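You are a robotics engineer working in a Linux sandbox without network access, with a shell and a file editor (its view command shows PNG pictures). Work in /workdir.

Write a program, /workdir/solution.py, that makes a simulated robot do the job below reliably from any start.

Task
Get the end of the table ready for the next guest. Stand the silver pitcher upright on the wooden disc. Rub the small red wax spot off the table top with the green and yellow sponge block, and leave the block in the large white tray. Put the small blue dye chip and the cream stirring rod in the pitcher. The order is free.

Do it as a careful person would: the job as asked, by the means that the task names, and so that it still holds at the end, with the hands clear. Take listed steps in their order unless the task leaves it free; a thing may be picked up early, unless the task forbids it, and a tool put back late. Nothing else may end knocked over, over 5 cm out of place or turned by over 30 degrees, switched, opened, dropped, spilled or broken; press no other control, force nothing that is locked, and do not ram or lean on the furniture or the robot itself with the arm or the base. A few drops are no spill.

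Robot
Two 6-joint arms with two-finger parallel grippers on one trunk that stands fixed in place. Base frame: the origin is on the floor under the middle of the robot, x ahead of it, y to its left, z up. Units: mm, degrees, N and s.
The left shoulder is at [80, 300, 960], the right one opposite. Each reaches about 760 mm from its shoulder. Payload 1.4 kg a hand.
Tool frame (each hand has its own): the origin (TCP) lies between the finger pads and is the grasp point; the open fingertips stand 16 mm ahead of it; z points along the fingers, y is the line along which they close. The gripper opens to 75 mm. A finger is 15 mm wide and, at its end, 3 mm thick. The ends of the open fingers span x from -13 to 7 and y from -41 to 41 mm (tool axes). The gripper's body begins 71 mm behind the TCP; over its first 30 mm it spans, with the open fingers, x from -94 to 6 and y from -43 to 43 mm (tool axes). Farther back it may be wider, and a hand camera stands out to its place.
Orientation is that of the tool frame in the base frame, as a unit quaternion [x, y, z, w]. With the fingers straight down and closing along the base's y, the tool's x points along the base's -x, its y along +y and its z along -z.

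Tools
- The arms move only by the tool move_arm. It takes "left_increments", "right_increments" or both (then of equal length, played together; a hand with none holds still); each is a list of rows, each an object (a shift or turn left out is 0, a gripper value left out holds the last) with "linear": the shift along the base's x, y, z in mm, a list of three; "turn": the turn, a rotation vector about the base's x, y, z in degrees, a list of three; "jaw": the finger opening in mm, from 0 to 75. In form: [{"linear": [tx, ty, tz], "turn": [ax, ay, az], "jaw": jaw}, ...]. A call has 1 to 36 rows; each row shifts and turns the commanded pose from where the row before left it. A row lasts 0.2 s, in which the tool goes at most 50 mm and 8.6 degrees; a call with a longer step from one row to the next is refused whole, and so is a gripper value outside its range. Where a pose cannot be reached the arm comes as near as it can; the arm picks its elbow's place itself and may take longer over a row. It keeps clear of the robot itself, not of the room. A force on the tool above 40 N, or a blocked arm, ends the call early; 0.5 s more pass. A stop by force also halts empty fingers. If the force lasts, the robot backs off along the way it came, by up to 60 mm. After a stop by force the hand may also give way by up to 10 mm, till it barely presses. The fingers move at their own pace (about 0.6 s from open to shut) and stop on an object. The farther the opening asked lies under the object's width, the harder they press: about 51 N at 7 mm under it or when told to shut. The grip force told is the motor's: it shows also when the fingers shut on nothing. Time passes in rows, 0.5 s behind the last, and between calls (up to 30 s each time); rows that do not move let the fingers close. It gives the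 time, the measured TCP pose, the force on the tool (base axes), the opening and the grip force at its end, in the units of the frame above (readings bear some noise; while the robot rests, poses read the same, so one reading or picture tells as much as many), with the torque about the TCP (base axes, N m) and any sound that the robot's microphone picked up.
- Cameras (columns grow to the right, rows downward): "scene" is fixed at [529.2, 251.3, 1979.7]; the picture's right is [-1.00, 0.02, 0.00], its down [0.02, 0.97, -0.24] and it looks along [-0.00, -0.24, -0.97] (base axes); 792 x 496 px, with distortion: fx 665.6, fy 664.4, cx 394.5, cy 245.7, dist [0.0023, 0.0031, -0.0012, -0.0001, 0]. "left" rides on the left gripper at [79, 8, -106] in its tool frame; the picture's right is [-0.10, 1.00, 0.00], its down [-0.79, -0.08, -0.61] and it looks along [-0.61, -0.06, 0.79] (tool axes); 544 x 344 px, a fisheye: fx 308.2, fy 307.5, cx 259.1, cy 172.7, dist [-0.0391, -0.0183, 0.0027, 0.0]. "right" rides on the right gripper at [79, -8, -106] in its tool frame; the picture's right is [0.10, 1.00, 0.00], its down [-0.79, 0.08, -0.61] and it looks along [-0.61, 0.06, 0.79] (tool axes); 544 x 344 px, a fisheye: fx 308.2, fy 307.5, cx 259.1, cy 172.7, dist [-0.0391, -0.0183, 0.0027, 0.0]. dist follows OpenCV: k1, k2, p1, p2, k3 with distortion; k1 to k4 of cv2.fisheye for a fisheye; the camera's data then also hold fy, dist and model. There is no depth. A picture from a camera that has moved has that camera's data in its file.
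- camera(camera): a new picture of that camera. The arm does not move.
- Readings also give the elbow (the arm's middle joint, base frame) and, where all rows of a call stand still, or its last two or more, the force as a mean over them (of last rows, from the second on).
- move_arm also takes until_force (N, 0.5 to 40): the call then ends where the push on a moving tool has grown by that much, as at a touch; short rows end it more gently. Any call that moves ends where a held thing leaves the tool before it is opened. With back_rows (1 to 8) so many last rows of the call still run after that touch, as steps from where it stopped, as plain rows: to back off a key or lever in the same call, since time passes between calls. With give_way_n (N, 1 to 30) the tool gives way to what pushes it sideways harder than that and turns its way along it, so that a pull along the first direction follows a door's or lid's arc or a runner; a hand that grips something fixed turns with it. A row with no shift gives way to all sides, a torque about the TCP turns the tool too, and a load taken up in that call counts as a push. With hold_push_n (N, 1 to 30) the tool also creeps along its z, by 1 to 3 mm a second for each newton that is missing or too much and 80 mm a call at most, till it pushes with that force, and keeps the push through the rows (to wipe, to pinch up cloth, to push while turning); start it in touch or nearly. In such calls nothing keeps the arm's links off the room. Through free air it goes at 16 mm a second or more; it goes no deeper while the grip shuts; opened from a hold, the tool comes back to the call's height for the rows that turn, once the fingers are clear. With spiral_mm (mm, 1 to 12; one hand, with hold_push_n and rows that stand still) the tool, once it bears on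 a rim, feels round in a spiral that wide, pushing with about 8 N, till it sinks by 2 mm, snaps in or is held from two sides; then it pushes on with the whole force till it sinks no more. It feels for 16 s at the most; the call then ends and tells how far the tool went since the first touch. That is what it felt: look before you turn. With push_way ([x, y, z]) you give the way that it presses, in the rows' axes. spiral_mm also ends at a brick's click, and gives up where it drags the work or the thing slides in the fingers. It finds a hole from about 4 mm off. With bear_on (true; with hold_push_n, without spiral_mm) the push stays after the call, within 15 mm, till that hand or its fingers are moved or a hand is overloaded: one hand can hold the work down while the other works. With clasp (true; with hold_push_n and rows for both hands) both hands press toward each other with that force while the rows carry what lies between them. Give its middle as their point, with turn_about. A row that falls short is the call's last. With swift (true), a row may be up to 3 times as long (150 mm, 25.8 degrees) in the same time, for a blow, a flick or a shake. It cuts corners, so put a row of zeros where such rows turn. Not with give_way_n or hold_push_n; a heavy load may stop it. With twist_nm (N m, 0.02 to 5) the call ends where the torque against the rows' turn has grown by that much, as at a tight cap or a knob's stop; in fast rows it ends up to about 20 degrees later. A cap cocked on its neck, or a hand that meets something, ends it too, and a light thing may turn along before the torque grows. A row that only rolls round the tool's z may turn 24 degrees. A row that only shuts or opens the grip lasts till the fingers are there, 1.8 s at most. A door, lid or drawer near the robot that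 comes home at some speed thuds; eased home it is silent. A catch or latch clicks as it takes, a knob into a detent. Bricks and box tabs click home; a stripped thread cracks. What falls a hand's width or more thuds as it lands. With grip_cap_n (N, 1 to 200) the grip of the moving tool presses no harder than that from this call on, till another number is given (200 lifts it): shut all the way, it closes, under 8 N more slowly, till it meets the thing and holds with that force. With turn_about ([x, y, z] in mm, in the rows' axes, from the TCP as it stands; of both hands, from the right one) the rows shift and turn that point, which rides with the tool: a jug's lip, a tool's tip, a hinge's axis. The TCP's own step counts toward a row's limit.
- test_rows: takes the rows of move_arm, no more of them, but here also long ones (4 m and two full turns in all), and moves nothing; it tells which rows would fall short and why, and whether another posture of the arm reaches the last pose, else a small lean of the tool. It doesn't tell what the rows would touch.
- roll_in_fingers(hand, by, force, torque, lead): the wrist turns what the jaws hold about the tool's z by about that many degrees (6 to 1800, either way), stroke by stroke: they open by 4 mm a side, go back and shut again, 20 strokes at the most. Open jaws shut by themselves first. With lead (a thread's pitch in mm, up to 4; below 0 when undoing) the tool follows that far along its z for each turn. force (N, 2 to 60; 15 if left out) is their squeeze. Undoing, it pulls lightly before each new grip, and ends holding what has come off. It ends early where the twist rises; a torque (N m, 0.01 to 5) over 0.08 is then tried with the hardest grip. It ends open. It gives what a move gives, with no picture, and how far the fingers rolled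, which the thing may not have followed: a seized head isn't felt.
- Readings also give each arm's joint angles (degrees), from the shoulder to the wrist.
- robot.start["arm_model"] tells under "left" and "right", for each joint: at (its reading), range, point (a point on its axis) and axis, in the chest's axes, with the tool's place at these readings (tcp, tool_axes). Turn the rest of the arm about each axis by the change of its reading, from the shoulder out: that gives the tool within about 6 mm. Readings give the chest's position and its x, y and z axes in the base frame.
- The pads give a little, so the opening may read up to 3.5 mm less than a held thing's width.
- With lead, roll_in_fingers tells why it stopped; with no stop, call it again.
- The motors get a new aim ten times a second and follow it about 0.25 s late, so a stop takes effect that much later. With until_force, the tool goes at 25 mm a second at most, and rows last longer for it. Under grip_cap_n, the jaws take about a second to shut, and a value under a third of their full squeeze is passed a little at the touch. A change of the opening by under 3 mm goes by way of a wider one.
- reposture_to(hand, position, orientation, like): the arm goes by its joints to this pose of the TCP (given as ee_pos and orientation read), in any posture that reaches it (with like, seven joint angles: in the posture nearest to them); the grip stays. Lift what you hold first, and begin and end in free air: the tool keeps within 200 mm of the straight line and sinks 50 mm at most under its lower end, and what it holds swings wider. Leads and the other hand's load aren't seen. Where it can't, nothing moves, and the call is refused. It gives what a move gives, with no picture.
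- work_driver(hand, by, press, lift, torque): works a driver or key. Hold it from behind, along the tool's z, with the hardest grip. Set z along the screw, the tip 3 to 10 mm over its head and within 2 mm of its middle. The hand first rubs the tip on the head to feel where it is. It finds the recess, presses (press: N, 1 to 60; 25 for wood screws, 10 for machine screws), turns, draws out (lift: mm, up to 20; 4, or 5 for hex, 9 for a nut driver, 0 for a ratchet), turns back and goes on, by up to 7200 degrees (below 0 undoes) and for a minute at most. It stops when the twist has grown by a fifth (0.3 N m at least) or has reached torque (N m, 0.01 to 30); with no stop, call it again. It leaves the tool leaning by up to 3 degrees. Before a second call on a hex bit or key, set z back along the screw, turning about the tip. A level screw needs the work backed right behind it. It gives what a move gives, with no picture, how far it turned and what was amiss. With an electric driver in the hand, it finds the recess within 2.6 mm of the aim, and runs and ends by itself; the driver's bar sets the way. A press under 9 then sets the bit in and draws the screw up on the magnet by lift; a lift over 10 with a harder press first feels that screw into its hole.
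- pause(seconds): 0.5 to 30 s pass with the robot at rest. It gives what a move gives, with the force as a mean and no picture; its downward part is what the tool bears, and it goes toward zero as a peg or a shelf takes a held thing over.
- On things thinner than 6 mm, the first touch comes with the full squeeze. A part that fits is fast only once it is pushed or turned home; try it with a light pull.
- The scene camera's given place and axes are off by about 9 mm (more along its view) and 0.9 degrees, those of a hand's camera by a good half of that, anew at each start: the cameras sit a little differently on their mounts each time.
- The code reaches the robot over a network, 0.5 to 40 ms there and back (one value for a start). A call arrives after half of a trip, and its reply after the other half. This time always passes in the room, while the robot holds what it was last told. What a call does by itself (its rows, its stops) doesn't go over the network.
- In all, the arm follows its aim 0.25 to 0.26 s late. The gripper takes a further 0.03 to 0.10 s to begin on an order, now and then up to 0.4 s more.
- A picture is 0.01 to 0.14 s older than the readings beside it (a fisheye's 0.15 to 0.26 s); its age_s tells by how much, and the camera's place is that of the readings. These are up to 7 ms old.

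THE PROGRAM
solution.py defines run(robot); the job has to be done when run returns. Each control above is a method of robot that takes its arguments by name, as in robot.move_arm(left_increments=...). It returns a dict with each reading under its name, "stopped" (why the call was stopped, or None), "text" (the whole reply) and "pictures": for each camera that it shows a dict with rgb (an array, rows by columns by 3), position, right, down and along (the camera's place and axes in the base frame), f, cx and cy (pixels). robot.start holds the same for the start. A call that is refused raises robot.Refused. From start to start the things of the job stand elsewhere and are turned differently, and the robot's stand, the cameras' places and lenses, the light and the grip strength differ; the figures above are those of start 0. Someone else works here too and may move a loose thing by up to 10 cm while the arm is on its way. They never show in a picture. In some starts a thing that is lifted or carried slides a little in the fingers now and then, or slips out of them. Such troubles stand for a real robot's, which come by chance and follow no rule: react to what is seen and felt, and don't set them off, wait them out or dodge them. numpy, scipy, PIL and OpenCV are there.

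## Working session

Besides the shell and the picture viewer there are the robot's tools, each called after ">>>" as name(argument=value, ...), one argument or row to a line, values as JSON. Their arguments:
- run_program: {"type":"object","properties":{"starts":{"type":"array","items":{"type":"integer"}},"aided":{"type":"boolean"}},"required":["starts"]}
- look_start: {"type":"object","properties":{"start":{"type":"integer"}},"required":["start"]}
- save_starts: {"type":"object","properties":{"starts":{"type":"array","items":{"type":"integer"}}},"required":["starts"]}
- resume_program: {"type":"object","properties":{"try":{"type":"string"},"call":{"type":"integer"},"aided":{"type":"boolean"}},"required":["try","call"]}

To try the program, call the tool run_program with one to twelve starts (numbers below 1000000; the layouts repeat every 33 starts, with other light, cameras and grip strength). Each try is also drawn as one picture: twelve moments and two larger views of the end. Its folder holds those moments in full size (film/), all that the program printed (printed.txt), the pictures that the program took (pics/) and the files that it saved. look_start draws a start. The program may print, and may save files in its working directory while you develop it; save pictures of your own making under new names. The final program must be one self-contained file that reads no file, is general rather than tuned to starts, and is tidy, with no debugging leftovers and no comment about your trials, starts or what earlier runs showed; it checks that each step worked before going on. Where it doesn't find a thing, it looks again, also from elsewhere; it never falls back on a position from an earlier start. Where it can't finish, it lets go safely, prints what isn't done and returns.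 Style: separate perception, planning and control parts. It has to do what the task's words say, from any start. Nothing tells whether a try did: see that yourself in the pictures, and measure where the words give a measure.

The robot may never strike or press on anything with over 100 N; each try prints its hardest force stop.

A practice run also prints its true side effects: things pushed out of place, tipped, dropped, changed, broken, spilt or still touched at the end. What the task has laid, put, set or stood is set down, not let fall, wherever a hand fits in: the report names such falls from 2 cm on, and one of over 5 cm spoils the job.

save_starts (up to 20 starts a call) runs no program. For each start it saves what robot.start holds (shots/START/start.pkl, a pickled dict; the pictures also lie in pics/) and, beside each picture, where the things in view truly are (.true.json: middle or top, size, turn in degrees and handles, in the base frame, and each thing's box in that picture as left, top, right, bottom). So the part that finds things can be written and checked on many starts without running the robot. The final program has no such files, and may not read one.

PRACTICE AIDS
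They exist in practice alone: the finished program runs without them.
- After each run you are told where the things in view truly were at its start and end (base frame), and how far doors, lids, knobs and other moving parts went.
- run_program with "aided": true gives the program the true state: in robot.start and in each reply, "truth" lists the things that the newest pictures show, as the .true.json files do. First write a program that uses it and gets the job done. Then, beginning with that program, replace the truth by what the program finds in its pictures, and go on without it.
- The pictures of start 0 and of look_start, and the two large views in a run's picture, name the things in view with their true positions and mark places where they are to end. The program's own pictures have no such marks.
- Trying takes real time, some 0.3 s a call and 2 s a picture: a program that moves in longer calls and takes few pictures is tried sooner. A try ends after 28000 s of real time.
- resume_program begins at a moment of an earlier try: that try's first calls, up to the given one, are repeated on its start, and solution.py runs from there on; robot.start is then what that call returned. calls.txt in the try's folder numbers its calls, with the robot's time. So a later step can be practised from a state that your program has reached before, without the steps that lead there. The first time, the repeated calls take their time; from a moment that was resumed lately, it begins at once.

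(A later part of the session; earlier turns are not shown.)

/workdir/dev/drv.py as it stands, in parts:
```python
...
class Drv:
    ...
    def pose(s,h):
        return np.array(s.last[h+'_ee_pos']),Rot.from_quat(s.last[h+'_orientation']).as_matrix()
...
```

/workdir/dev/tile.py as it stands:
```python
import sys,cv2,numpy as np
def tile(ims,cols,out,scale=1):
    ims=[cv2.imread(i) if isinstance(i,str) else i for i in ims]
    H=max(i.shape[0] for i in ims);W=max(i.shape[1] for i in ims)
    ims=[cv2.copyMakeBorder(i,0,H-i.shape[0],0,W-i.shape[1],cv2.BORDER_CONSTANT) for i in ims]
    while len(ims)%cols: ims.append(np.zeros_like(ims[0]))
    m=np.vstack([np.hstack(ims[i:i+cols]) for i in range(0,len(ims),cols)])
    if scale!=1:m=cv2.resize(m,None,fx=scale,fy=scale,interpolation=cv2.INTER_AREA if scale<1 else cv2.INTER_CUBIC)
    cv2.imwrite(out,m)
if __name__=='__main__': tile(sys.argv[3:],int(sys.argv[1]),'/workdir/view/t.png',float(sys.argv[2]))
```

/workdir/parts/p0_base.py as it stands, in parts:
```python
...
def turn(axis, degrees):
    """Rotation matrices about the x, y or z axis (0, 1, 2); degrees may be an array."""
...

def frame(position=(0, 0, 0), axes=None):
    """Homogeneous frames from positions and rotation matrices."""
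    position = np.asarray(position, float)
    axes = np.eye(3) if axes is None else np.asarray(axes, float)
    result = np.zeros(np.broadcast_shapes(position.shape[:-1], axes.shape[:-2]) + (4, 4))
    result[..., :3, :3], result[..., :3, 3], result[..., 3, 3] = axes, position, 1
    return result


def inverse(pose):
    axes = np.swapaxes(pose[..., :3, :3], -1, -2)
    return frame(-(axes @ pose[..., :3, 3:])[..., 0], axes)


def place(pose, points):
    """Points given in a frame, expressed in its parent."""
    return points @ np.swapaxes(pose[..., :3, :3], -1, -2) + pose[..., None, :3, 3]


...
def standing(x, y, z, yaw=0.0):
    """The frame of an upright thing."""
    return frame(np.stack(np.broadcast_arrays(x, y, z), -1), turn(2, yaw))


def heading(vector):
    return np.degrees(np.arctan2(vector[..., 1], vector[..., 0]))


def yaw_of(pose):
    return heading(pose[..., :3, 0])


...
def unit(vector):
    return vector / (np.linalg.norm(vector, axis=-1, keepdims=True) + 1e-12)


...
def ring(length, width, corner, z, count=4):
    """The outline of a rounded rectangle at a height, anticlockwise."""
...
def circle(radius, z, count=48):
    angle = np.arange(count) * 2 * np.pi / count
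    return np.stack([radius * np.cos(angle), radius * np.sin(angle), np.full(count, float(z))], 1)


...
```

View /workdir/view/t.png

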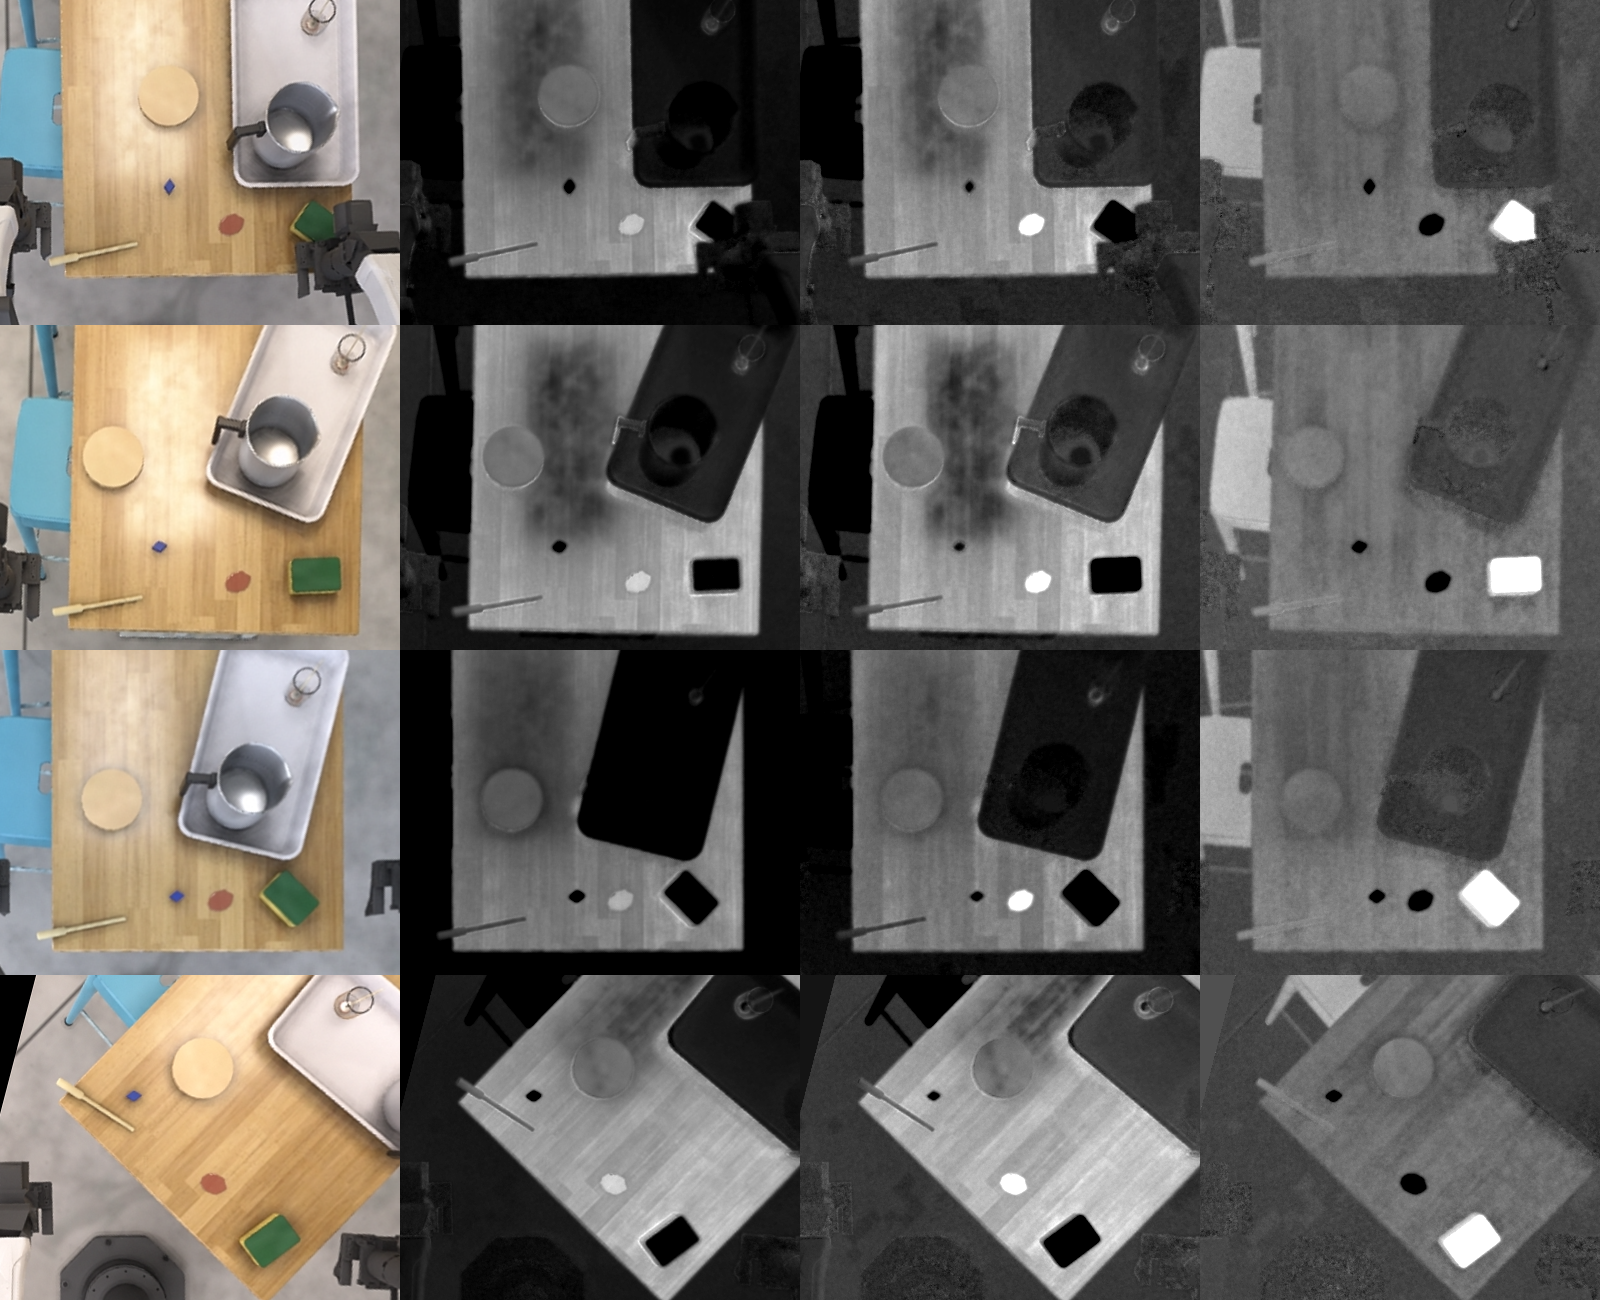

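```bash
cd /workdir; cat > parts/p1_see.py <<'E'


# ======================================================================================
# Perception: pictures, and searching them for things
# ======================================================================================

def colour_cues(rgb):
    """Per-pixel measures, each of which is higher on some thing than around it."""
    r, g, b = (rgb[..., i].astype(np.float32) for i in range(3))
    total = r + g + b + 60
    warm, red, light = (r - b) / total, (r - g) / total, np.log(r + g + 80)
    return {"wood": warm, "red": red, "light": light, "dark": -0.3 * light,
            "pale": 0.15 * np.log(b + 40) - 0.7 * warm,
            "green": (g - np.maximum(r, b)) / total,
            "blue": (b - np.maximum(r, g)) / total,
            "cream": 0.06 * light - red}


class View:
    """A picture with its lens and the best estimate of where it was taken from."""

    def __init__(self, picture):
        self.rgb = np.ascontiguousarray(picture["rgb"])
        self.cues = colour_cues(cv2.GaussianBlur(self.rgb.astype(np.float32), (0, 0), 0.6))
        self.focal = np.array([picture["f"], picture.get("fy", picture["f"])], float)
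        self.centre = np.array([picture["cx"], picture["cy"]], float)
        self.fisheye = picture.get("model") == "fisheye"
        self.dist = np.append(picture.get("dist", []), np.zeros(5))
        u, _, vt = np.linalg.svd(np.stack([picture["right"], picture["down"], picture["along"]], 1))
        self.given = frame(picture["position"], u @ vt)
        self.pose = self.given
        self.hidden = np.zeros(self.rgb.shape[:2], np.uint8)

    @property
    def position(self):
        return self.pose[:3, 3]

    def pixels(self, points):
        """Where points of the base frame show in the picture."""
        return self.lens((points - self.position) @ self.pose[:3, :3])

    def lens(self, local):
        x, y, z, k = local[..., 0], local[..., 1], local[..., 2], self.dist
        if self.fisheye:
            radius = np.hypot(x, y) + 1e-9
            t = np.minimum(np.arctan2(radius, z), 1.5)
            scale = t * (1 + k[0] * t ** 2 + k[1] * t ** 4 + k[2] * t ** 6 + k[3] * t ** 8) / radius
            a, b = x * scale, y * scale
        else:
            a, b = x / np.maximum(z, 1), y / np.maximum(z, 1)
            r2 = a * a + b * b
            scale = 1 + k[0] * r2 + k[1] * r2 ** 2 + k[4] * r2 ** 3
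            a, b = (a * scale + 2 * k[2] * a * b + k[3] * (r2 + 2 * a * a),
                    b * scale + k[2] * (r2 + 2 * b * b) + 2 * k[3] * a * b)
        return np.stack([a, b], -1) * self.focal + self.centre

    @staticmethod
    def sample(image, pixels, outside=None):
        """An image's values at pixel positions."""
        pixels = np.asarray(pixels, np.float32)
        grid = pixels.reshape(-1, pixels.shape[-2], 2)
        border = cv2.BORDER_REPLICATE if outside is None else cv2.BORDER_CONSTANT
        values = cv2.remap(image, grid, None, cv2.INTER_LINEAR, borderMode=border, borderValue=outside or 0)
        return values.reshape(pixels.shape[:-1] + image.shape[2:])

    def shows(self, points):
        """Which points lie in the picture and not behind the robot."""
        return self.sample(self.hidden, self.pixels(points), outside=1) == 0

    def hide(self, points, margin=0):
        """Marks what lies behind the convex hull of some points as hidden."""
        hull = cv2.convexHull(np.clip(self.pixels(points), -4000, 4000).astype(np.int32))
        cv2.fillConvexPoly(self.hidden, hull, 1)
        if margin:
            cv2.polylines(self.hidden, [hull], True, 1, 2 * margin)


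class TopView:
    """A picture redrawn on a level plane: rows run along x, columns along y."""

    DIRECTIONS = 24

    def __init__(self, view, z, step, xs=(150, 1150), ys=(-800, 500)):
        self.view, self.step = view, step
        x, y = np.meshgrid(np.arange(*xs, step), np.arange(*ys, step), indexing="ij")
        self.points = np.stack([x, y, np.full(x.shape, z)], -1).astype(float)
        self.pixels = view.pixels(self.points).astype(np.float32)
        self.seen = view.sample(view.hidden, self.pixels, outside=1) == 0

    def cue(self, name):
        return self.view.sample(self.view.cues[name], self.pixels)

    def edges(self, name, contrast, either_way=False):
        """For each outward direction, how surely a cue falls off that way (0 to 1)."""
        image = cv2.GaussianBlur(self.cue(name), (0, 0), max(0.6, 2.0 / self.step))
        gx, gy = np.gradient(image * (8.0 / self.step))
        size = np.hypot(gx, gy) + 1e-9
        strength = np.minimum(size / contrast, 1) * self.seen
        maps = []
        for angle in np.arange(self.DIRECTIONS) * 2 * np.pi / self.DIRECTIONS:
            cosine = -(gx * np.float32(np.cos(angle)) + gy * np.float32(np.sin(angle))) / size
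            cosine = np.square(np.square(cosine if either_way else np.maximum(cosine, 0)))
            maps.append(cv2.dilate(strength * np.square(cosine), np.ones((2, 2), np.uint8)))
        return maps

    def outline_score(self, edges, outline, normals, yaw):
        """For each position, the mean edge response along an outline laid there."""
        axes = turn(2, yaw)[:2, :2]
        offsets = np.rint(outline @ axes.T / self.step).astype(int)
        bins = np.rint(heading(normals @ axes.T) * self.DIRECTIONS / 360).astype(int) % self.DIRECTIONS
        rows, columns = self.seen.shape
        total = np.zeros((rows, columns), np.float32)
        for (i, j), k in zip(offsets, bins):
            if abs(i) < rows and abs(j) < columns:
                total[max(0, -i):rows - max(0, i), max(0, -j):columns - max(0, j)] += \
                    edges[k][max(0, i):rows + min(0, i), max(0, j):columns + min(0, j)]
        return total / len(outline)

    def best(self, score_at, yaws):
        """The highest of the score maps for some yaws: (score, x, y, yaw)."""
        found = []
        for yaw in yaws:
            score = score_at(yaw)
            index = np.unravel_index(np.argmax(score), score.shape)
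            found.append((float(score[index]), *self.points[index][:2], yaw))
        return max(found)

    def blobs(self, mask):
        """The points of each connected patch of a mask."""
        count, labels = cv2.connectedComponents((mask & self.seen).astype(np.uint8))
        return [self.points[labels == i] for i in range(1, count)]


def along_polygon(corners, spacing, closed=True):
    """Evenly spaced points on an anticlockwise polygon, with their outward normals."""
    corners = np.asarray(corners, float)[:, :2]
    corners = np.vstack([corners, corners[:1]]) if closed else corners
    sides = np.diff(corners, axis=0)
    ends = np.cumsum(np.linalg.norm(sides, axis=1))
    distance = np.arange(spacing / 2, ends[-1], spacing)
    index = np.searchsorted(ends, distance)
    tangent = unit(sides[index])
    return corners[index + 1] - tangent * (ends[index] - distance)[:, None], tangent[:, ::-1] * [1, -1]


def over_table(table, points, margin=0.0):
    local = (points - table[:3, 3]) @ table[:3, :3]
    return (local[..., 0] > margin) & (np.abs(local[..., 1]) < TABLE_WIDTH / 2 - margin)


def in_tray(tray, points, margin=0.0):
    local = np.abs((points - tray[:3, 3]) @ tray[:3, :3])
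    return (local[..., 0] < TRAY_LENGTH / 2 - margin) & (local[..., 1] < TRAY_WIDTH / 2 - margin)


def window(table):
    """The x and y ranges that cover the robot's end of the table."""
    corners = place(table, box((-60, 850), (-TABLE_WIDTH / 2 - 100, TABLE_WIDTH / 2 + 100), (0,)))
    low, high = corners.min(0), corners.max(0)
    return (low[0], min(high[0], 1100)), (max(low[1], -850), min(high[1], 850))


def find_table(view):
    top = TopView(view, TABLE_Z, 6, (100, 1250), (-900, 700))
    edges, half = top.edges("wood", 0.06), TABLE_WIDTH / 2
    outline = along_polygon([[600, half], [0, half], [0, -half], [600, -half]], 25, closed=False)
    score, x, y, yaw = top.best(lambda yaw: top.outline_score(edges, *outline, yaw), np.arange(-75, 75, 1.5))
    return standing(x, y, TABLE_Z, yaw) if score > 0.3 else None


def find_tray(view, table):
    top = TopView(view, TABLE_Z + TRAY_HEIGHT, 5, *window(table))
    edges = top.edges("pale", 0.05)
    outline = along_polygon(ring(TRAY_LENGTH, TRAY_WIDTH, 30, 0), 20)
    score, x, y, yaw = top.best(lambda yaw: top.outline_score(edges, *outline, yaw), np.arange(0, 180, 2))
    return standing(x, y, TABLE_Z, yaw) if score > 0.4 else None


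def find_disc(view, table):
    top = TopView(view, TABLE_Z + DISC_HEIGHT, 3, *window(table))
    outline = along_polygon(circle(DISC_RADIUS, 0), 8)
    wooden = cv2.blur((top.cue("wood") > 0.05).astype(np.float32), (27, 27)) > 0.9
    edges = top.edges("light", 0.06)
    allowed = wooden & over_table(table, top.points)
    score, x, y, _ = top.best(lambda yaw: top.outline_score(edges, *outline, yaw) * allowed, [0])
    return standing(x, y, TABLE_Z) if score > 0.45 else None


def handle_yaw(view, x, y, z):
    """Which way the dark handle points from a pitcher's axis: (contrast, yaw)."""
    yaws = np.arange(0, 360, 2.0)
    line = [[r, 0, HANDLE_Z[1] - 2] for r in np.linspace(PITCHER_LIP + 8, HANDLE_X[1] - 5, 8)]
    poses = standing(x, y, z, yaws)
    middle, left, right = (view.sample(view.cues["light"], view.pixels(place(poses, np.add(line, [0, dy, 0]))))
                           for dy in (0, 22, -22))
    score = (np.maximum(left, right) * 0.3 + np.minimum(left, right) * 0.7 - middle).mean(1)
    score = np.convolve(np.tile(score, 3), np.ones(3) / 3, "same")[len(yaws):2 * len(yaws)]
    return score.max(), yaws[np.argmax(score)]


def find_pitcher(view, table, support_z):
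    top = TopView(view, TABLE_Z + TRAY_FLOOR + PITCHER_HEIGHT, 3, *window(table))
    edges = top.edges("light", 0.25, either_way=True)
    score = top.outline_score(edges, *along_polygon(circle(PITCHER_LIP - 2, 0), 7), 0)
    grey = (np.abs(top.cue("wood")) < 0.07) & top.seen
    score *= (cv2.blur(grey.astype(np.float32), (27, 27)) > 0.6) & over_table(table, top.points, -40)
    found = []
    for _ in range(4):
        index = np.unravel_index(np.argmax(score), score.shape)
        point = top.points[index]
        z = support_z(point)
        point = point + (point - view.position) * (z + PITCHER_HEIGHT - point[2]) / (point[2] - view.position[2])
        contrast, yaw = handle_yaw(view, point[0], point[1], z)
        found.append((score[index] + 0.5 * min(contrast, 0.6), score[index], contrast, point[0], point[1], z, yaw))
        cv2.circle(score, (int(index[1]), int(index[0])), 5, 0, -1)
    _, rim, contrast, x, y, z, yaw = max(found)
    return standing(x, y, z, yaw) if rim > 0.4 and contrast > 0.12 else None


def find_jar(view, tray):
    x, y = tray[:2, 3]
    top = TopView(view, TABLE_Z + TRAY_FLOOR + JAR_HEIGHT, 2, (x - 260, x + 260), (y - 260, y + 260))
    edges = top.edges("light", 0.12)
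    outer, normals = along_polygon(circle(JAR_RADIUS + 2.5, 0), 5)
    score = np.minimum(top.outline_score(edges, outer, -normals, 0),
                       top.outline_score(edges, outer - 6.5 * normals, normals, 0))
    score, x, y, _ = top.best(lambda yaw: score * in_tray(tray, top.points, 35), [0])
    return standing(x, y, TABLE_Z + TRAY_FLOOR) if score > 0.4 else None


def long_axis(points):
    offsets = points[:, :2] - points[:, :2].mean(0)
    return heading(np.linalg.eigh(offsets.T @ offsets)[1][:, 1])


def coloured_patch(view, table, z, cue, level, areas, step=2.0):
    """The patch over the table that best shows a colour and has a fitting area."""
    top = TopView(view, z, step, *window(table))
    patches = [p for p in top.blobs((top.cue(cue) > level) & over_table(table, top.points, -35))
               if areas[0] < len(p) * step ** 2 < areas[1]]
    return max(patches, key=lambda p: view.sample(view.cues[cue], view.pixels(p)).mean() * len(p) ** 0.25,
               default=None)


def find_sponge(view, table, support_z):
    patch = coloured_patch(view, table, TABLE_Z + SPONGE_HEIGHT - 2, "green", 0.07, (3500, 8000))
    if patch is None:
        return None
    (x, y), (a, b), yaw = cv2.minAreaRect(patch[:, :2].astype(np.float32))
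    return standing(x, y, support_z(patch.mean(0)), yaw if a > b else yaw + 90)


def find_chip(view, table, support_z):
    patch = coloured_patch(view, table, TABLE_Z + CHIP_HEIGHT - 4, "blue", 0.1, (120, 900), 1.5)
    if patch is None:
        return None
    middle = patch.mean(0)
    return standing(middle[0], middle[1], support_z(middle), long_axis(patch))


def find_rod(view, table):
    top = TopView(view, TABLE_Z + ROD_AXIS_Z, 2.5, *window(table))
    edges = top.edges("cream", 0.03)
    x = np.linspace(-ROD_HALF + 5, ROD_HALF - 5, 16)
    radius = np.where(x > ROD_NECK, ROD_THICK, ROD_THIN)
    light = top.cue("light")
    allowed = (light > np.median(light) - 0.15) & (top.cue("wood") > 0.03) & over_table(table, top.points, -10)

    def sides(yaw):
        return allowed * np.minimum(*(top.outline_score(edges, np.stack([x, s * radius], 1),
                                                        np.tile([0.0, s], (len(x), 1)), yaw) for s in (1, -1)))

    score, x0, y0, yaw = top.best(sides, np.arange(0, 360, 4))
    return slide_rod(view, standing(x0, y0, TABLE_Z, yaw)) if score > 0.4 else None


def slide_rod(view, pose):
    """Settles where along its line the rod lies, and which end is the thick one."""
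    slides = np.arange(-70, 71, 2.0)
    x, y = np.meshgrid(np.arange(-110, 111, 2.0), np.arange(-14, 14.1, 1.0), indexing="ij")
    inside = (np.abs(x) < ROD_HALF) & (np.abs(y) < np.where(x > ROD_NECK, ROD_THICK, ROD_THIN))
    shaft = place(pose, np.array([[v, 0, ROD_AXIS_Z] for v in range(-40, 41, 5)], float))
    colour = np.median(view.sample(view.rgb, view.pixels(shaft)), 0).astype(np.float32)
    tint = colour_cues(colour)
    candidates = [pose @ standing(s, 0, 0, flip) for flip in (0, 180) for s in slides]
    points = np.stack([x.ravel(), y.ravel(), np.full(x.size, ROD_AXIS_Z)], 1)
    pixels = view.pixels(place(np.array(candidates), points))
    unlike = sum(((view.sample(view.cues[name], pixels) - tint[name]) / spread) ** 2
                 for name, spread in (("red", 0.02), ("wood", 0.05), ("light", 0.25)))
    score = np.exp(-unlike / 2) @ (inside.ravel() - 0.35)
    return candidates[int(np.argmax(score))]


def find_wax(view, table, near=None):
    """The points of the table top that show red wax: all near a place, or else the largest spot."""
    top = TopView(view, TABLE_Z, 1.5, *window(table))
    red, wood = top.cue("red"), top.cue("wood")
    on_table = over_table(table, top.points, 4)
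    redness = red - 0.4 * wood
    plain = np.median(redness[on_table & top.seen & (wood > 0.1)])
    if near is not None:
        on_table &= np.linalg.norm(top.points[..., :2] - near[:2], axis=-1) < 60
        return top.points[(redness > plain + 0.03) & on_table & top.seen]
    patches = [p for p in top.blobs((redness > plain + 0.05) & on_table) if 60 < len(p) * top.step ** 2 < 5000]
    return max(patches, key=len, default=None)
E
cat > dev/build.py <<'E'
import glob,sys
src=''.join(open(f).read() for f in sorted(glob.glob('/workdir/parts/p*.py')))
open('/workdir/dev/sol.py','w').write(src)
if len(sys.argv)>1: open('/workdir/solution.py','w').write(src)
E
cat > dev/tdet.py <<'E'
import sys,pickle,json,time;sys.path.insert(0,'/workdir/dev')
from sol import *
def truth(things):
    T={}
    for t in things:
        c=np.array(t['centre']);n=t['name']
        if 'pitcher' in n:
            y=t['yaw'];T['pitcher']=standing(c[0],c[1],t['foot_top_z'][0],y)@standing(-27.5,0,0)
        elif 'lid' in n:T['disc']=standing(c[0],c[1],900)
        elif 'tray' in n:T['tray']=standing(c[0],c[1],900,t['yaw']+90)
        elif 'chip' in n:T['chip']=standing(c[0],c[1],900,t['yaw'])
        elif 'jar' in n:T['jar']=standing(c[0],c[1],904)
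        elif 'rod' in n:
            T['rod']=standing(c[0],c[1],900,t['yaw']-80);T['table']=standing(c[0],c[1],900,t['yaw']-180)@standing(-47,-257,0)
        elif 'sponge' in n:
            k=np.array(t['corners']);a,b=k[1]-k[0],k[2]-k[1];T['sponge']=standing(c[0],c[1],900,heading(a if np.hypot(*a[:2])>np.hypot(*b[:2]) else b))
    return T
SYM=dict(table=360,tray=180,disc=1e-3,pitcher=360,jar=1e-3,sponge=180,chip=180,rod=360)
if __name__=='__main__':
  for s in (range(int(sys.argv[1]),int(sys.argv[2]))):
    d=pickle.load(open(f'shots/{s}/start.pkl','rb'));T=truth(json.load(open(f'shots/{s}/pics/000_scene.true.json'))['things'])
    v=View(d['pictures']['scene']);t0=time.process_time()
    F={'table':find_table(v)};tb=F['table']
    F['tray']=find_tray(v,tb);sz=lambda p:904. if in_tray(F['tray'],p) else 900.
    F['disc']=find_disc(v,tb);F['pitcher']=find_pitcher(v,tb,sz);F['jar']=find_jar(v,F['tray']);F['sponge']=find_sponge(v,tb,sz);F['chip']=find_chip(v,tb,sz);F['rod']=find_rod(v,tb)
    w=find_wax(v,tb)
    off=np.median([F[n][:2,3]-T[n][:2,3] for n in F if n in T and F[n] is not None],0)
    out=[]
    for n in F:
        if F[n] is None: out.append(n+' NONE')
        elif n in T:
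            e=F[n][:2,3]-T[n][:2,3]-off;a=(yaw_of(F[n])-yaw_of(T[n])+SYM[n]/2)%SYM[n]-SYM[n]/2
            out.append(f"{n[:3]} {np.hypot(*e):.0f}/{a:.0f}"+('!!' if np.hypot(*e)>12 or abs(a)>12 else ''))
    print(s,off.round(),' '.join(out),'jar',None if F['jar'] is None else (inverse(F['tray'])@F['jar'])[:2,3].round(),'wax',None if w is None else (place(inverse(tb),w).mean(0)[:2].round(),len(w)*2.25),round(time.process_time()-t0,1))
E
python3 dev/build.py; python3 dev/tdet.py 0 40
```

```text
0 [-11.  27.] tab 24/0!! tra 7/1 dis 7/0 pit 3/1 spo 0/0 chi 7/1 rod 11/-180!! jar [-116.   54.] wax (array([ 92., -47.]), 1307.25) 2.6
1 [26. 11.] tab 27/0!! tra 1/-1 dis 2/0 pit 7/1 spo 2/-1 chi 2/-1 rod 478/104!! jar [122. -50.] wax (array([100., -49.]), 1379.25) 2.2
2 [18. -1.] tab 31/0!! tra 4/1 dis 3/0 pit 1/-5 jar 1/0 spo 2/0 chi 4/5 rod 4/4 jar [122. -50.] wax (array([ 93., -52.]), 1341.0) 2.0
3 [-20.  -1.] tab 26/0!! tra 4/0 dis 6/0 pit 3/2 spo 3/0 chi 2/5 rod 2/4 jar [116. -52.] wax (array([ 93., -47.]), 1287.0) 2.0
4 [ -2. -21.] tab 24/0!! tra 3/-1 dis 1/0 pit 4/-5 jar 1/0 spo 2/0 chi 3/7 rod 5/1 jar [-124.   48.] wax (array([ 97., -46.]), 1199.25) 3.0
5 [15. -7.] tab 26/0!! tra 5/1 dis 1/0 pit 4/-1 spo 2/0 chi 2/-4 rod 3/4 jar [-120.   52.] wax (array([ 94., -46.]), 1215.0) 2.2
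6 [ 18. -21.] tab 27/0!! tra 5/-1 dis 5/0 pit 4/-1 spo 4/0 chi 2/-6 rod 2/1 jar [-124.   53.] wax (array([ 94., -49.]), 1217.25) 3.3
7 [-22.   9.] tab 23/0!! tra 2/1 dis 6/0 pit 1/5 spo 7/0 chi 6/13!! rod 9/4 jar [119. -46.] wax (array([ 93., -47.]), 1327.5) 2.7
8 [ 7. 39.] tab 27/0!! tra 3/-1 dis 9/0 pit 8/1 spo 2/-0 chi 6/-4 rod 9/4 jar [112. -49.] wax (array([ 87., -45.]), 1305.0) 2.4
9 [-7. 11.] tab 18/2!! tra 11/2 dis 0/0 pit 4/2 spo 10/1 chi 9/6 rod 10/4 jar [114. -52.] wax (array([ 95., -46.]), 1341.0) 2.2
10 [-5. -5.] tab 30/-2!! tra 2/0 dis 3/0 pit 4/4 spo 3/0 chi 1/4 rod 0/4 jar [120. -54.] wax (array([ 95., -47.]), 1269.0) 2.2
11 [24. -8.] tab 26/0!! tra 4/-1 dis 2/0 pit 6/1 spo 4/-1 chi 1/11 rod 4/4 jar [115. -52.] wax (array([ 90., -43.]), 1167.75) 2.1
12 [-33.  20.] tab 30/0!! tra 5/1 dis 3/0 pit 1/3 spo 6/0 chi 5/1 rod 31/4!! jar [117. -56.] wax (array([ 98., -53.]), 1399.5) 2.6
13 [ 3. 14.] tab 21/2!! tra 8/1 dis 2/0 pit 6/3 spo 5/0 chi 4/5 rod 6/1 jar [113. -51.] wax (array([103., -48.]), 1287.0) 3.3
14 [2. 8.] tab 36/-2!! tra 4/-1 dis 3/0 pit 4/-5 jar 2/0 spo 3/0 chi 0/7 rod 2/4 jar [123. -44.] wax (array([ 98., -54.]), 1363.5) 2.4
15 [ 8. -2.] tab 24/0!! tra 2/0 dis 4/0 pit 1/-4 jar 2/0 spo 4/0 chi 3/-1 rod 4/4 jar [-120.   46.] wax (array([ 96., -46.]), 1419.75) 2.3
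16 [-14.  -2.] tab 23/0!! tra 5/1 dis 1/0 pit 4/-1 jar 1/0 spo 7/0 chi 5/5 rod 7/5 jar [124. -50.] wax (array([ 96., -48.]), 1323.0) 3.2
17 [ 9. 12.] tab 30/0!! tra 4/1 dis 5/0 pit 3/1 jar 1/0 spo 2/-0 chi 1/-8 rod 1/4 jar [-124.   51.] wax (array([ 97., -51.]), 1091.25) 2.2
18 [-6. -5.] tab 25/0!! tra 1/-1 dis 1/0 pit 1/-7 jar 0/0 spo 1/-1 chi 1/0 rod 2/1 jar [120. -48.] wax (array([ 92., -45.]), 1404.0) 3.1
19 [ 8. -2.] tab 30/0!! tra 4/0 dis 2/0 pit 1/4 spo 4/2 chi 3/-2 rod 5/4 jar [120. -50.] wax (array([ 95., -53.]), 1235.25) 2.4
20 [-9. -6.] tab 23/0!! tra 5/1 dis 2/0 pit 4/-1 jar 1/0 spo 7/1 chi 4/2 rod 7/5 jar [124. -51.] wax (array([102., -48.]), 1221.75) 3.6
21 [  7. -21.] tab 28/0!! tra 2/1 dis 3/0 pit 0/3 spo 6/0 chi 5/-6 rod 5/4 jar [120. -52.] wax (array([ 92., -52.]), 1356.75) 2.4
22 [ 1. 14.] tab 26/0!! tra 1/0 dis 3/0 pit 0/4 spo 8/2 chi 6/-14!! rod 8/4 jar [120. -48.] wax (array([ 99., -52.]), 1246.5) 2.4
23 [-10.  -6.] tab 34/-2!! tra 5/-1 dis 4/0 pit 6/3 spo 7/-1 chi 0/10 rod 392/148!! jar [-118.   52.] wax (array([ 96., -50.]), 1188.0) 2.7
24 [15. 15.] tab 25/2!! tra 2/1 dis 8/0 pit 3/-3 jar 4/0 spo 7/2 chi 3/-2 rod 8/5 jar [119. -49.] wax (array([100., -51.]), 1289.25) 3.3
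25 [11. 12.] tab 28/0!! tra 4/1 dis 1/0 pit 1/5 spo 1/-0 chi 6/-1 rod 423/172!! jar [120. -54.] wax (array([ 90., -49.]), 1179.0) 2.3
26 [-4. -1.] tab 24/0!! tra 7/1 dis 0/0 pit 4/5 spo 2/0 chi 4/-4 rod 7/4 jar [114. -53.] wax (array([ 94., -46.]), 1329.75) 2.3
27 [ 2. 16.] tab 33/-2!! tra 5/0 dis 3/0 pit 4/0 spo 9/1 chi 3/-4 rod 6/4 jar [124. -50.] wax (array([103., -55.]), 1359.0) 2.2
28 [  8. -14.] tab 25/0!! tra 1/1 dis 0/0 pit 4/1 spo 4/0 chi 4/-7 rod 6/4 jar [119. -48.] wax (array([ 92., -48.]), 1356.75) 2.3
29 [ -1. -15.] tab 24/0!! tra 1/0 dis 1/0 pit 2/4 spo 7/0 chi 4/9 rod 5/4 jar [-123.   54.] wax (array([ 95., -48.]), 1203.75) 2.4
30 [-17.  11.] tab 24/0!! tra 3/0 dis 2/0 pit 1/2 jar 2/0 spo 5/0 chi 3/-2 rod 404/-15!! jar [-121.   52.] wax (array([101., -48.]), 1422.0) 3.4
31 [  2. -15.] tab 25/0!! tra 1/0 dis 1/0 pit 5/0 spo 1/1 chi 2/6 rod 2/4 jar [122. -49.] wax (array([ 97., -45.]), 1194.75) 2.5
32 [15. 18.] tab 25/0!! tra 7/-2 dis 6/0 pit 3/4 spo 4/-0 chi 0/-8 rod 3/4 jar [134. -48.] wax (array([ 91., -45.]), 1363.5) 2.7
33 [ 0. -7.] tab 21/2!! tra 8/1 dis 2/0 pit 2/3 spo 9/0 chi 4/7 rod 4/-176!! jar [-120.   54.] wax (array([ 95., -49.]), 1426.5) 2.7
34 [14.  5.] tab 27/0!! tra 4/1 dis 4/0 pit 4/3 spo 3/-1 chi 2/-0 rod 2/-180!! jar [118. -55.] wax (array([ 99., -49.]), 1327.5) 2.4
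35 [18.  8.] tab 22/0!! tra 4/1 dis 1/0 pit 6/-1 jar 1/0 spo 4/1 chi 10/6 rod 10/4 jar [120. -48.] wax (array([ 96., -47.]), 1280.25) 2.4
36 [7. 2.] tab 24/0!! tra 4/0 dis 3/0 pit 1/2 spo 2/0 chi 2/2 rod 2/4 jar [119. -55.] wax (array([ 90., -44.]), 1284.75) 2.2
37 [ 4. -3.] tab 20/2!! tra 5/1 dis 2/0 pit 4/1 jar 4/0 spo 4/0 chi 6/-3 rod 6/1 jar [-123.   48.] wax (array([101., -46.]), 1255.5) 3.3
38 [-0. -0.] tab 31/-2!! tra 2/-1 dis 5/0 pit 4/-3 spo 4/-1 chi 0/-3 rod 3/0 jar [-122.   52.] wax (array([ 96., -48.]), 1354.5) 2.6
39 [-24.  -1.] tab 21/0!! tra 1/-1 dis 2/0 pit 2/-3 spo 6/-0 chi 2/-0 rod 1/1 jar [-124.   50.] wax (array([ 95., -44.]), 1415.25) 3.6
```

```bash
cd /workdir; cat > dev/fing.py <<'E'
import sys,pickle;sys.path.insert(0,'/workdir/dev')
from sol import *
from tile import tile
ims=[]
for h in('right','left'):
    S=[pickle.load(open(f'shots/{s}/start.pkl','rb')) for s in range(40)]
    med=np.median([d['pictures'][h]['rgb'] for d in S],0).astype(np.uint8)
    d=S[0];v=View(d['pictures'][h]);T=frame(d[h+'_ee_pos'],Rotation.from_quat(d[h+'_orientation']).as_matrix())
    print(np.mean([inverse(frame(d[h+'_ee_pos'],Rotation.from_quat(d[h+'_orientation']).as_matrix()))@View(d['pictures'][h]).given for d in S],0).round(4))
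    im=cv2.resize((255*(med/255.)**.6).astype(np.uint8)[:,:,::-1],None,fx=3,fy=3,interpolation=cv2.INTER_CUBIC)
    for s in(1,-1):
        for P,c in((np.stack([6+0*FINGER_Z,s*(37.5+FINGER_THICKNESS),FINGER_Z],1),(0,0,255)),(np.stack([6+0*FINGER_Z,s*(37.5+0*FINGER_Z),FINGER_Z],1),(0,255,0)),(np.stack([FINGER_BACK,s*(37.5+0*FINGER_Z),FINGER_Z],1),(255,0,0))):
            for u in v.pixels(place(T,P)):cv2.circle(im,tuple(((u+.5)*3-.5).round().astype(int)),2,c,-1)
    ims.append(im[330:,150:1450])
tile(ims,1,'view/t.png')
E
python3 dev/fing.py
```

```text
[[ 9.750000e-02 -7.871000e-01 -6.090000e-01  7.945890e+01]
 [ 9.952000e-01  7.720000e-02  5.950000e-02 -7.776200e+00]
 [ 2.000000e-04 -6.119000e-01  7.909000e-01 -1.056737e+02]
 [ 0.000000e+00  0.000000e+00  0.000000e+00  1.000000e+00]]
[[-9.780000e-02 -7.872000e-01 -6.089000e-01  7.942780e+01]
 [ 9.952000e-01 -7.720000e-02 -6.010000e-02  7.811100e+00]
 [ 3.000000e-04 -6.118000e-01  7.910000e-01 -1.065477e+02]
 [ 0.000000e+00  0.000000e+00  0.000000e+00  1.000000e+00]]
```

View /workdir/view/t.png

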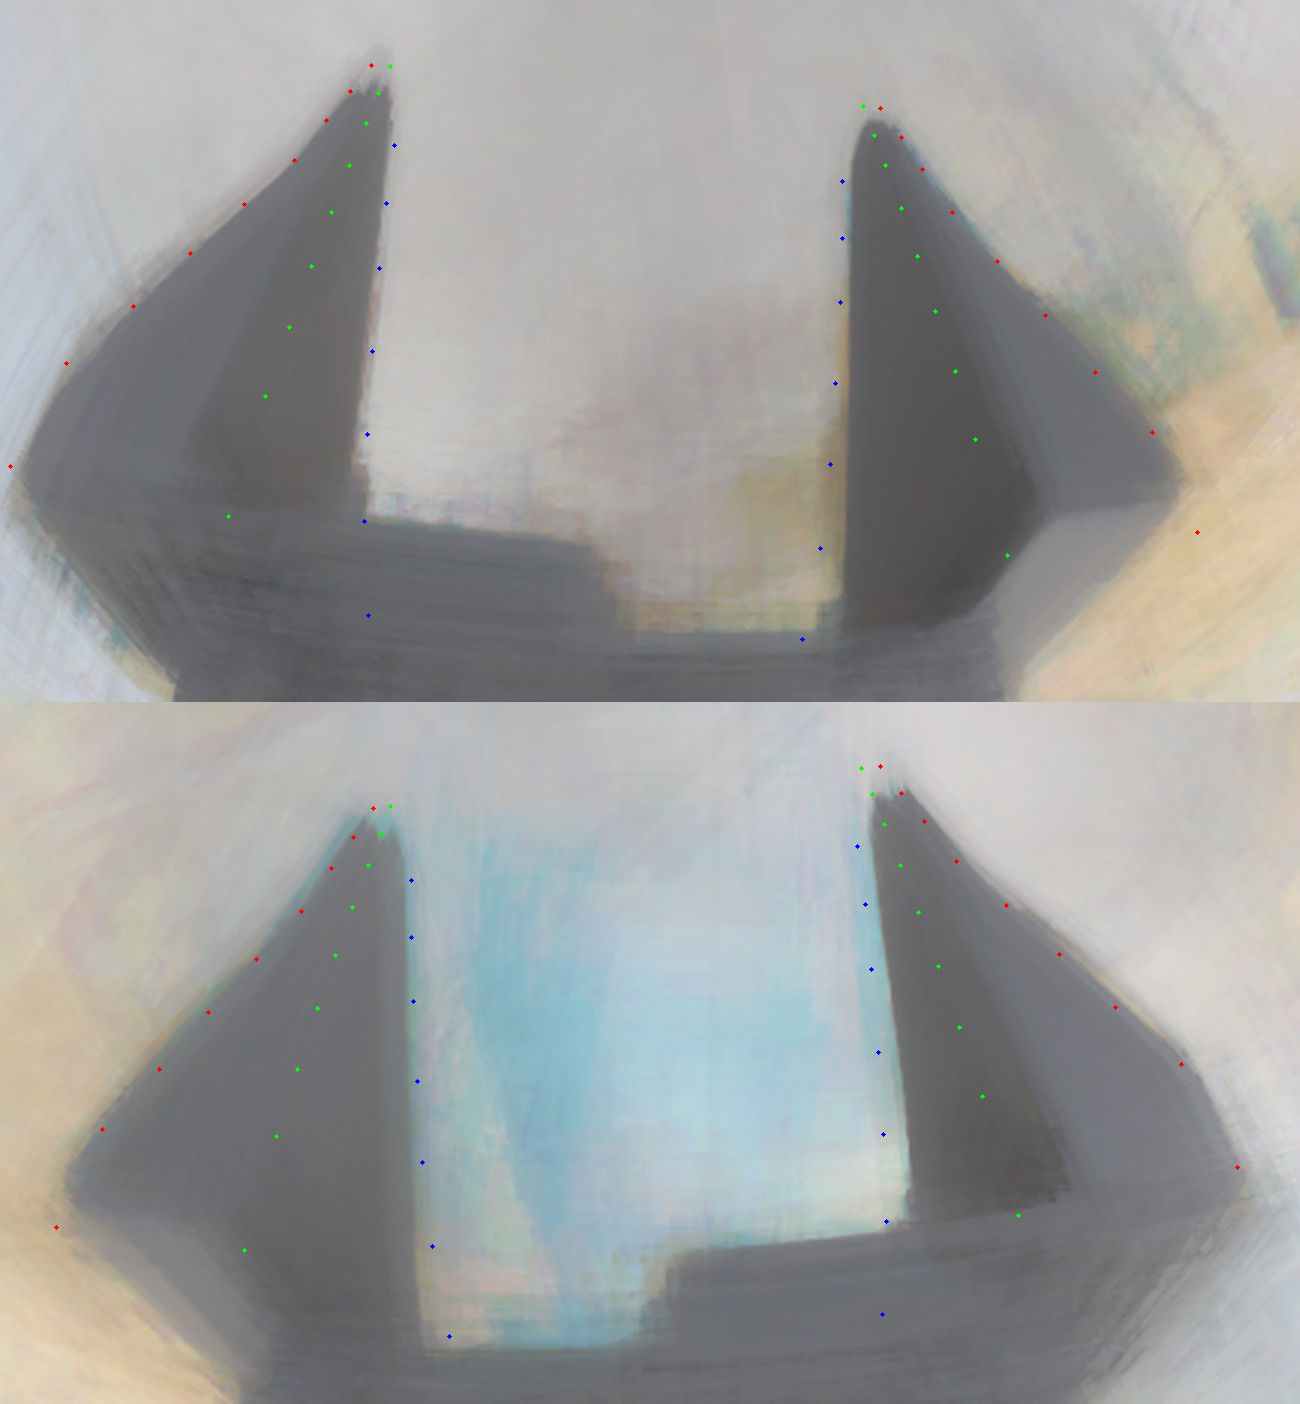

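```bash
cd /workdir; cat > dev/fing2.py <<'E'
import sys,pickle;sys.path.insert(0,'/workdir/dev')
from sol import *
from scipy.optimize import least_squares
d=pickle.load(open('shots/0/start.pkl','rb'));v=View(d['pictures']['right'])
v.pose=np.array([[.0975,-.7871,-.609,79.4],[.9952,.0772,.0595,-7.8],[0,-.6119,.7909,-106],[0,0,0,1]])
def back(u,ax,val):
    u=(np.array(u)+[150,330]+.5)/3-.5
    f=lambda t:v.pixels(np.insert(t,ax,val)[None])[0]-u
    return [round(float(x),1) for x in np.insert(least_squares(f,[0,0.]).x,ax,val)]
print([back(u,0,6) for u in [(22,482),(62,390),(193,256),(297,163),(356,86),(388,86)]])
print([back(u,1,y) for u,y in [((391,150),-37.8),((383,220),-38.3),((354,462),-40.5)]])
print([back(u,2,-62) for u in [(378,518),(585,543),(640,632),(820,631)]])
print([back(u,1,y) for u,y in [((843,590),42),((847,400),40),((851,180),37.8)]])
print([back(u,0,6) for u in [(860,122),(888,121),(950,208),(1048,313),(1165,450),(1183,488),(1020,665)]])
E
python3 dev/fing2.py
```

```text
[[6.0, -61.7, -66.5], [6.0, -61.9, -53.8], [6.0, -53.3, -30.5], [6.0, -45.3, -10.6], [6.0, -41.8, 9.6], [6.0, -36.9, 10.1]]
[[-8.1, -37.8, 13.2], [-17.3, -38.3, 6.3], [-45.8, -40.5, -22.0]]
[[4.7, -23.9, -62.0], [3.6, -4.4, -62.0], [-16.7, 2.9, -62.0], [-16.4, 23.7, -62.0]]
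[[-56.7, 42.0, -35.6], [-34.8, 40.0, -10.7], [-7.2, 37.8, 13.6]]
[[6.0, 35.5, 10.9], [6.0, 40.5, 12.1], [6.0, 45.0, -9.3], [6.0, 53.6, -29.9], [6.0, 62.9, -53.0], [6.0, 63.4, -58.8], [6.0, 35.5, -77.7]]
```

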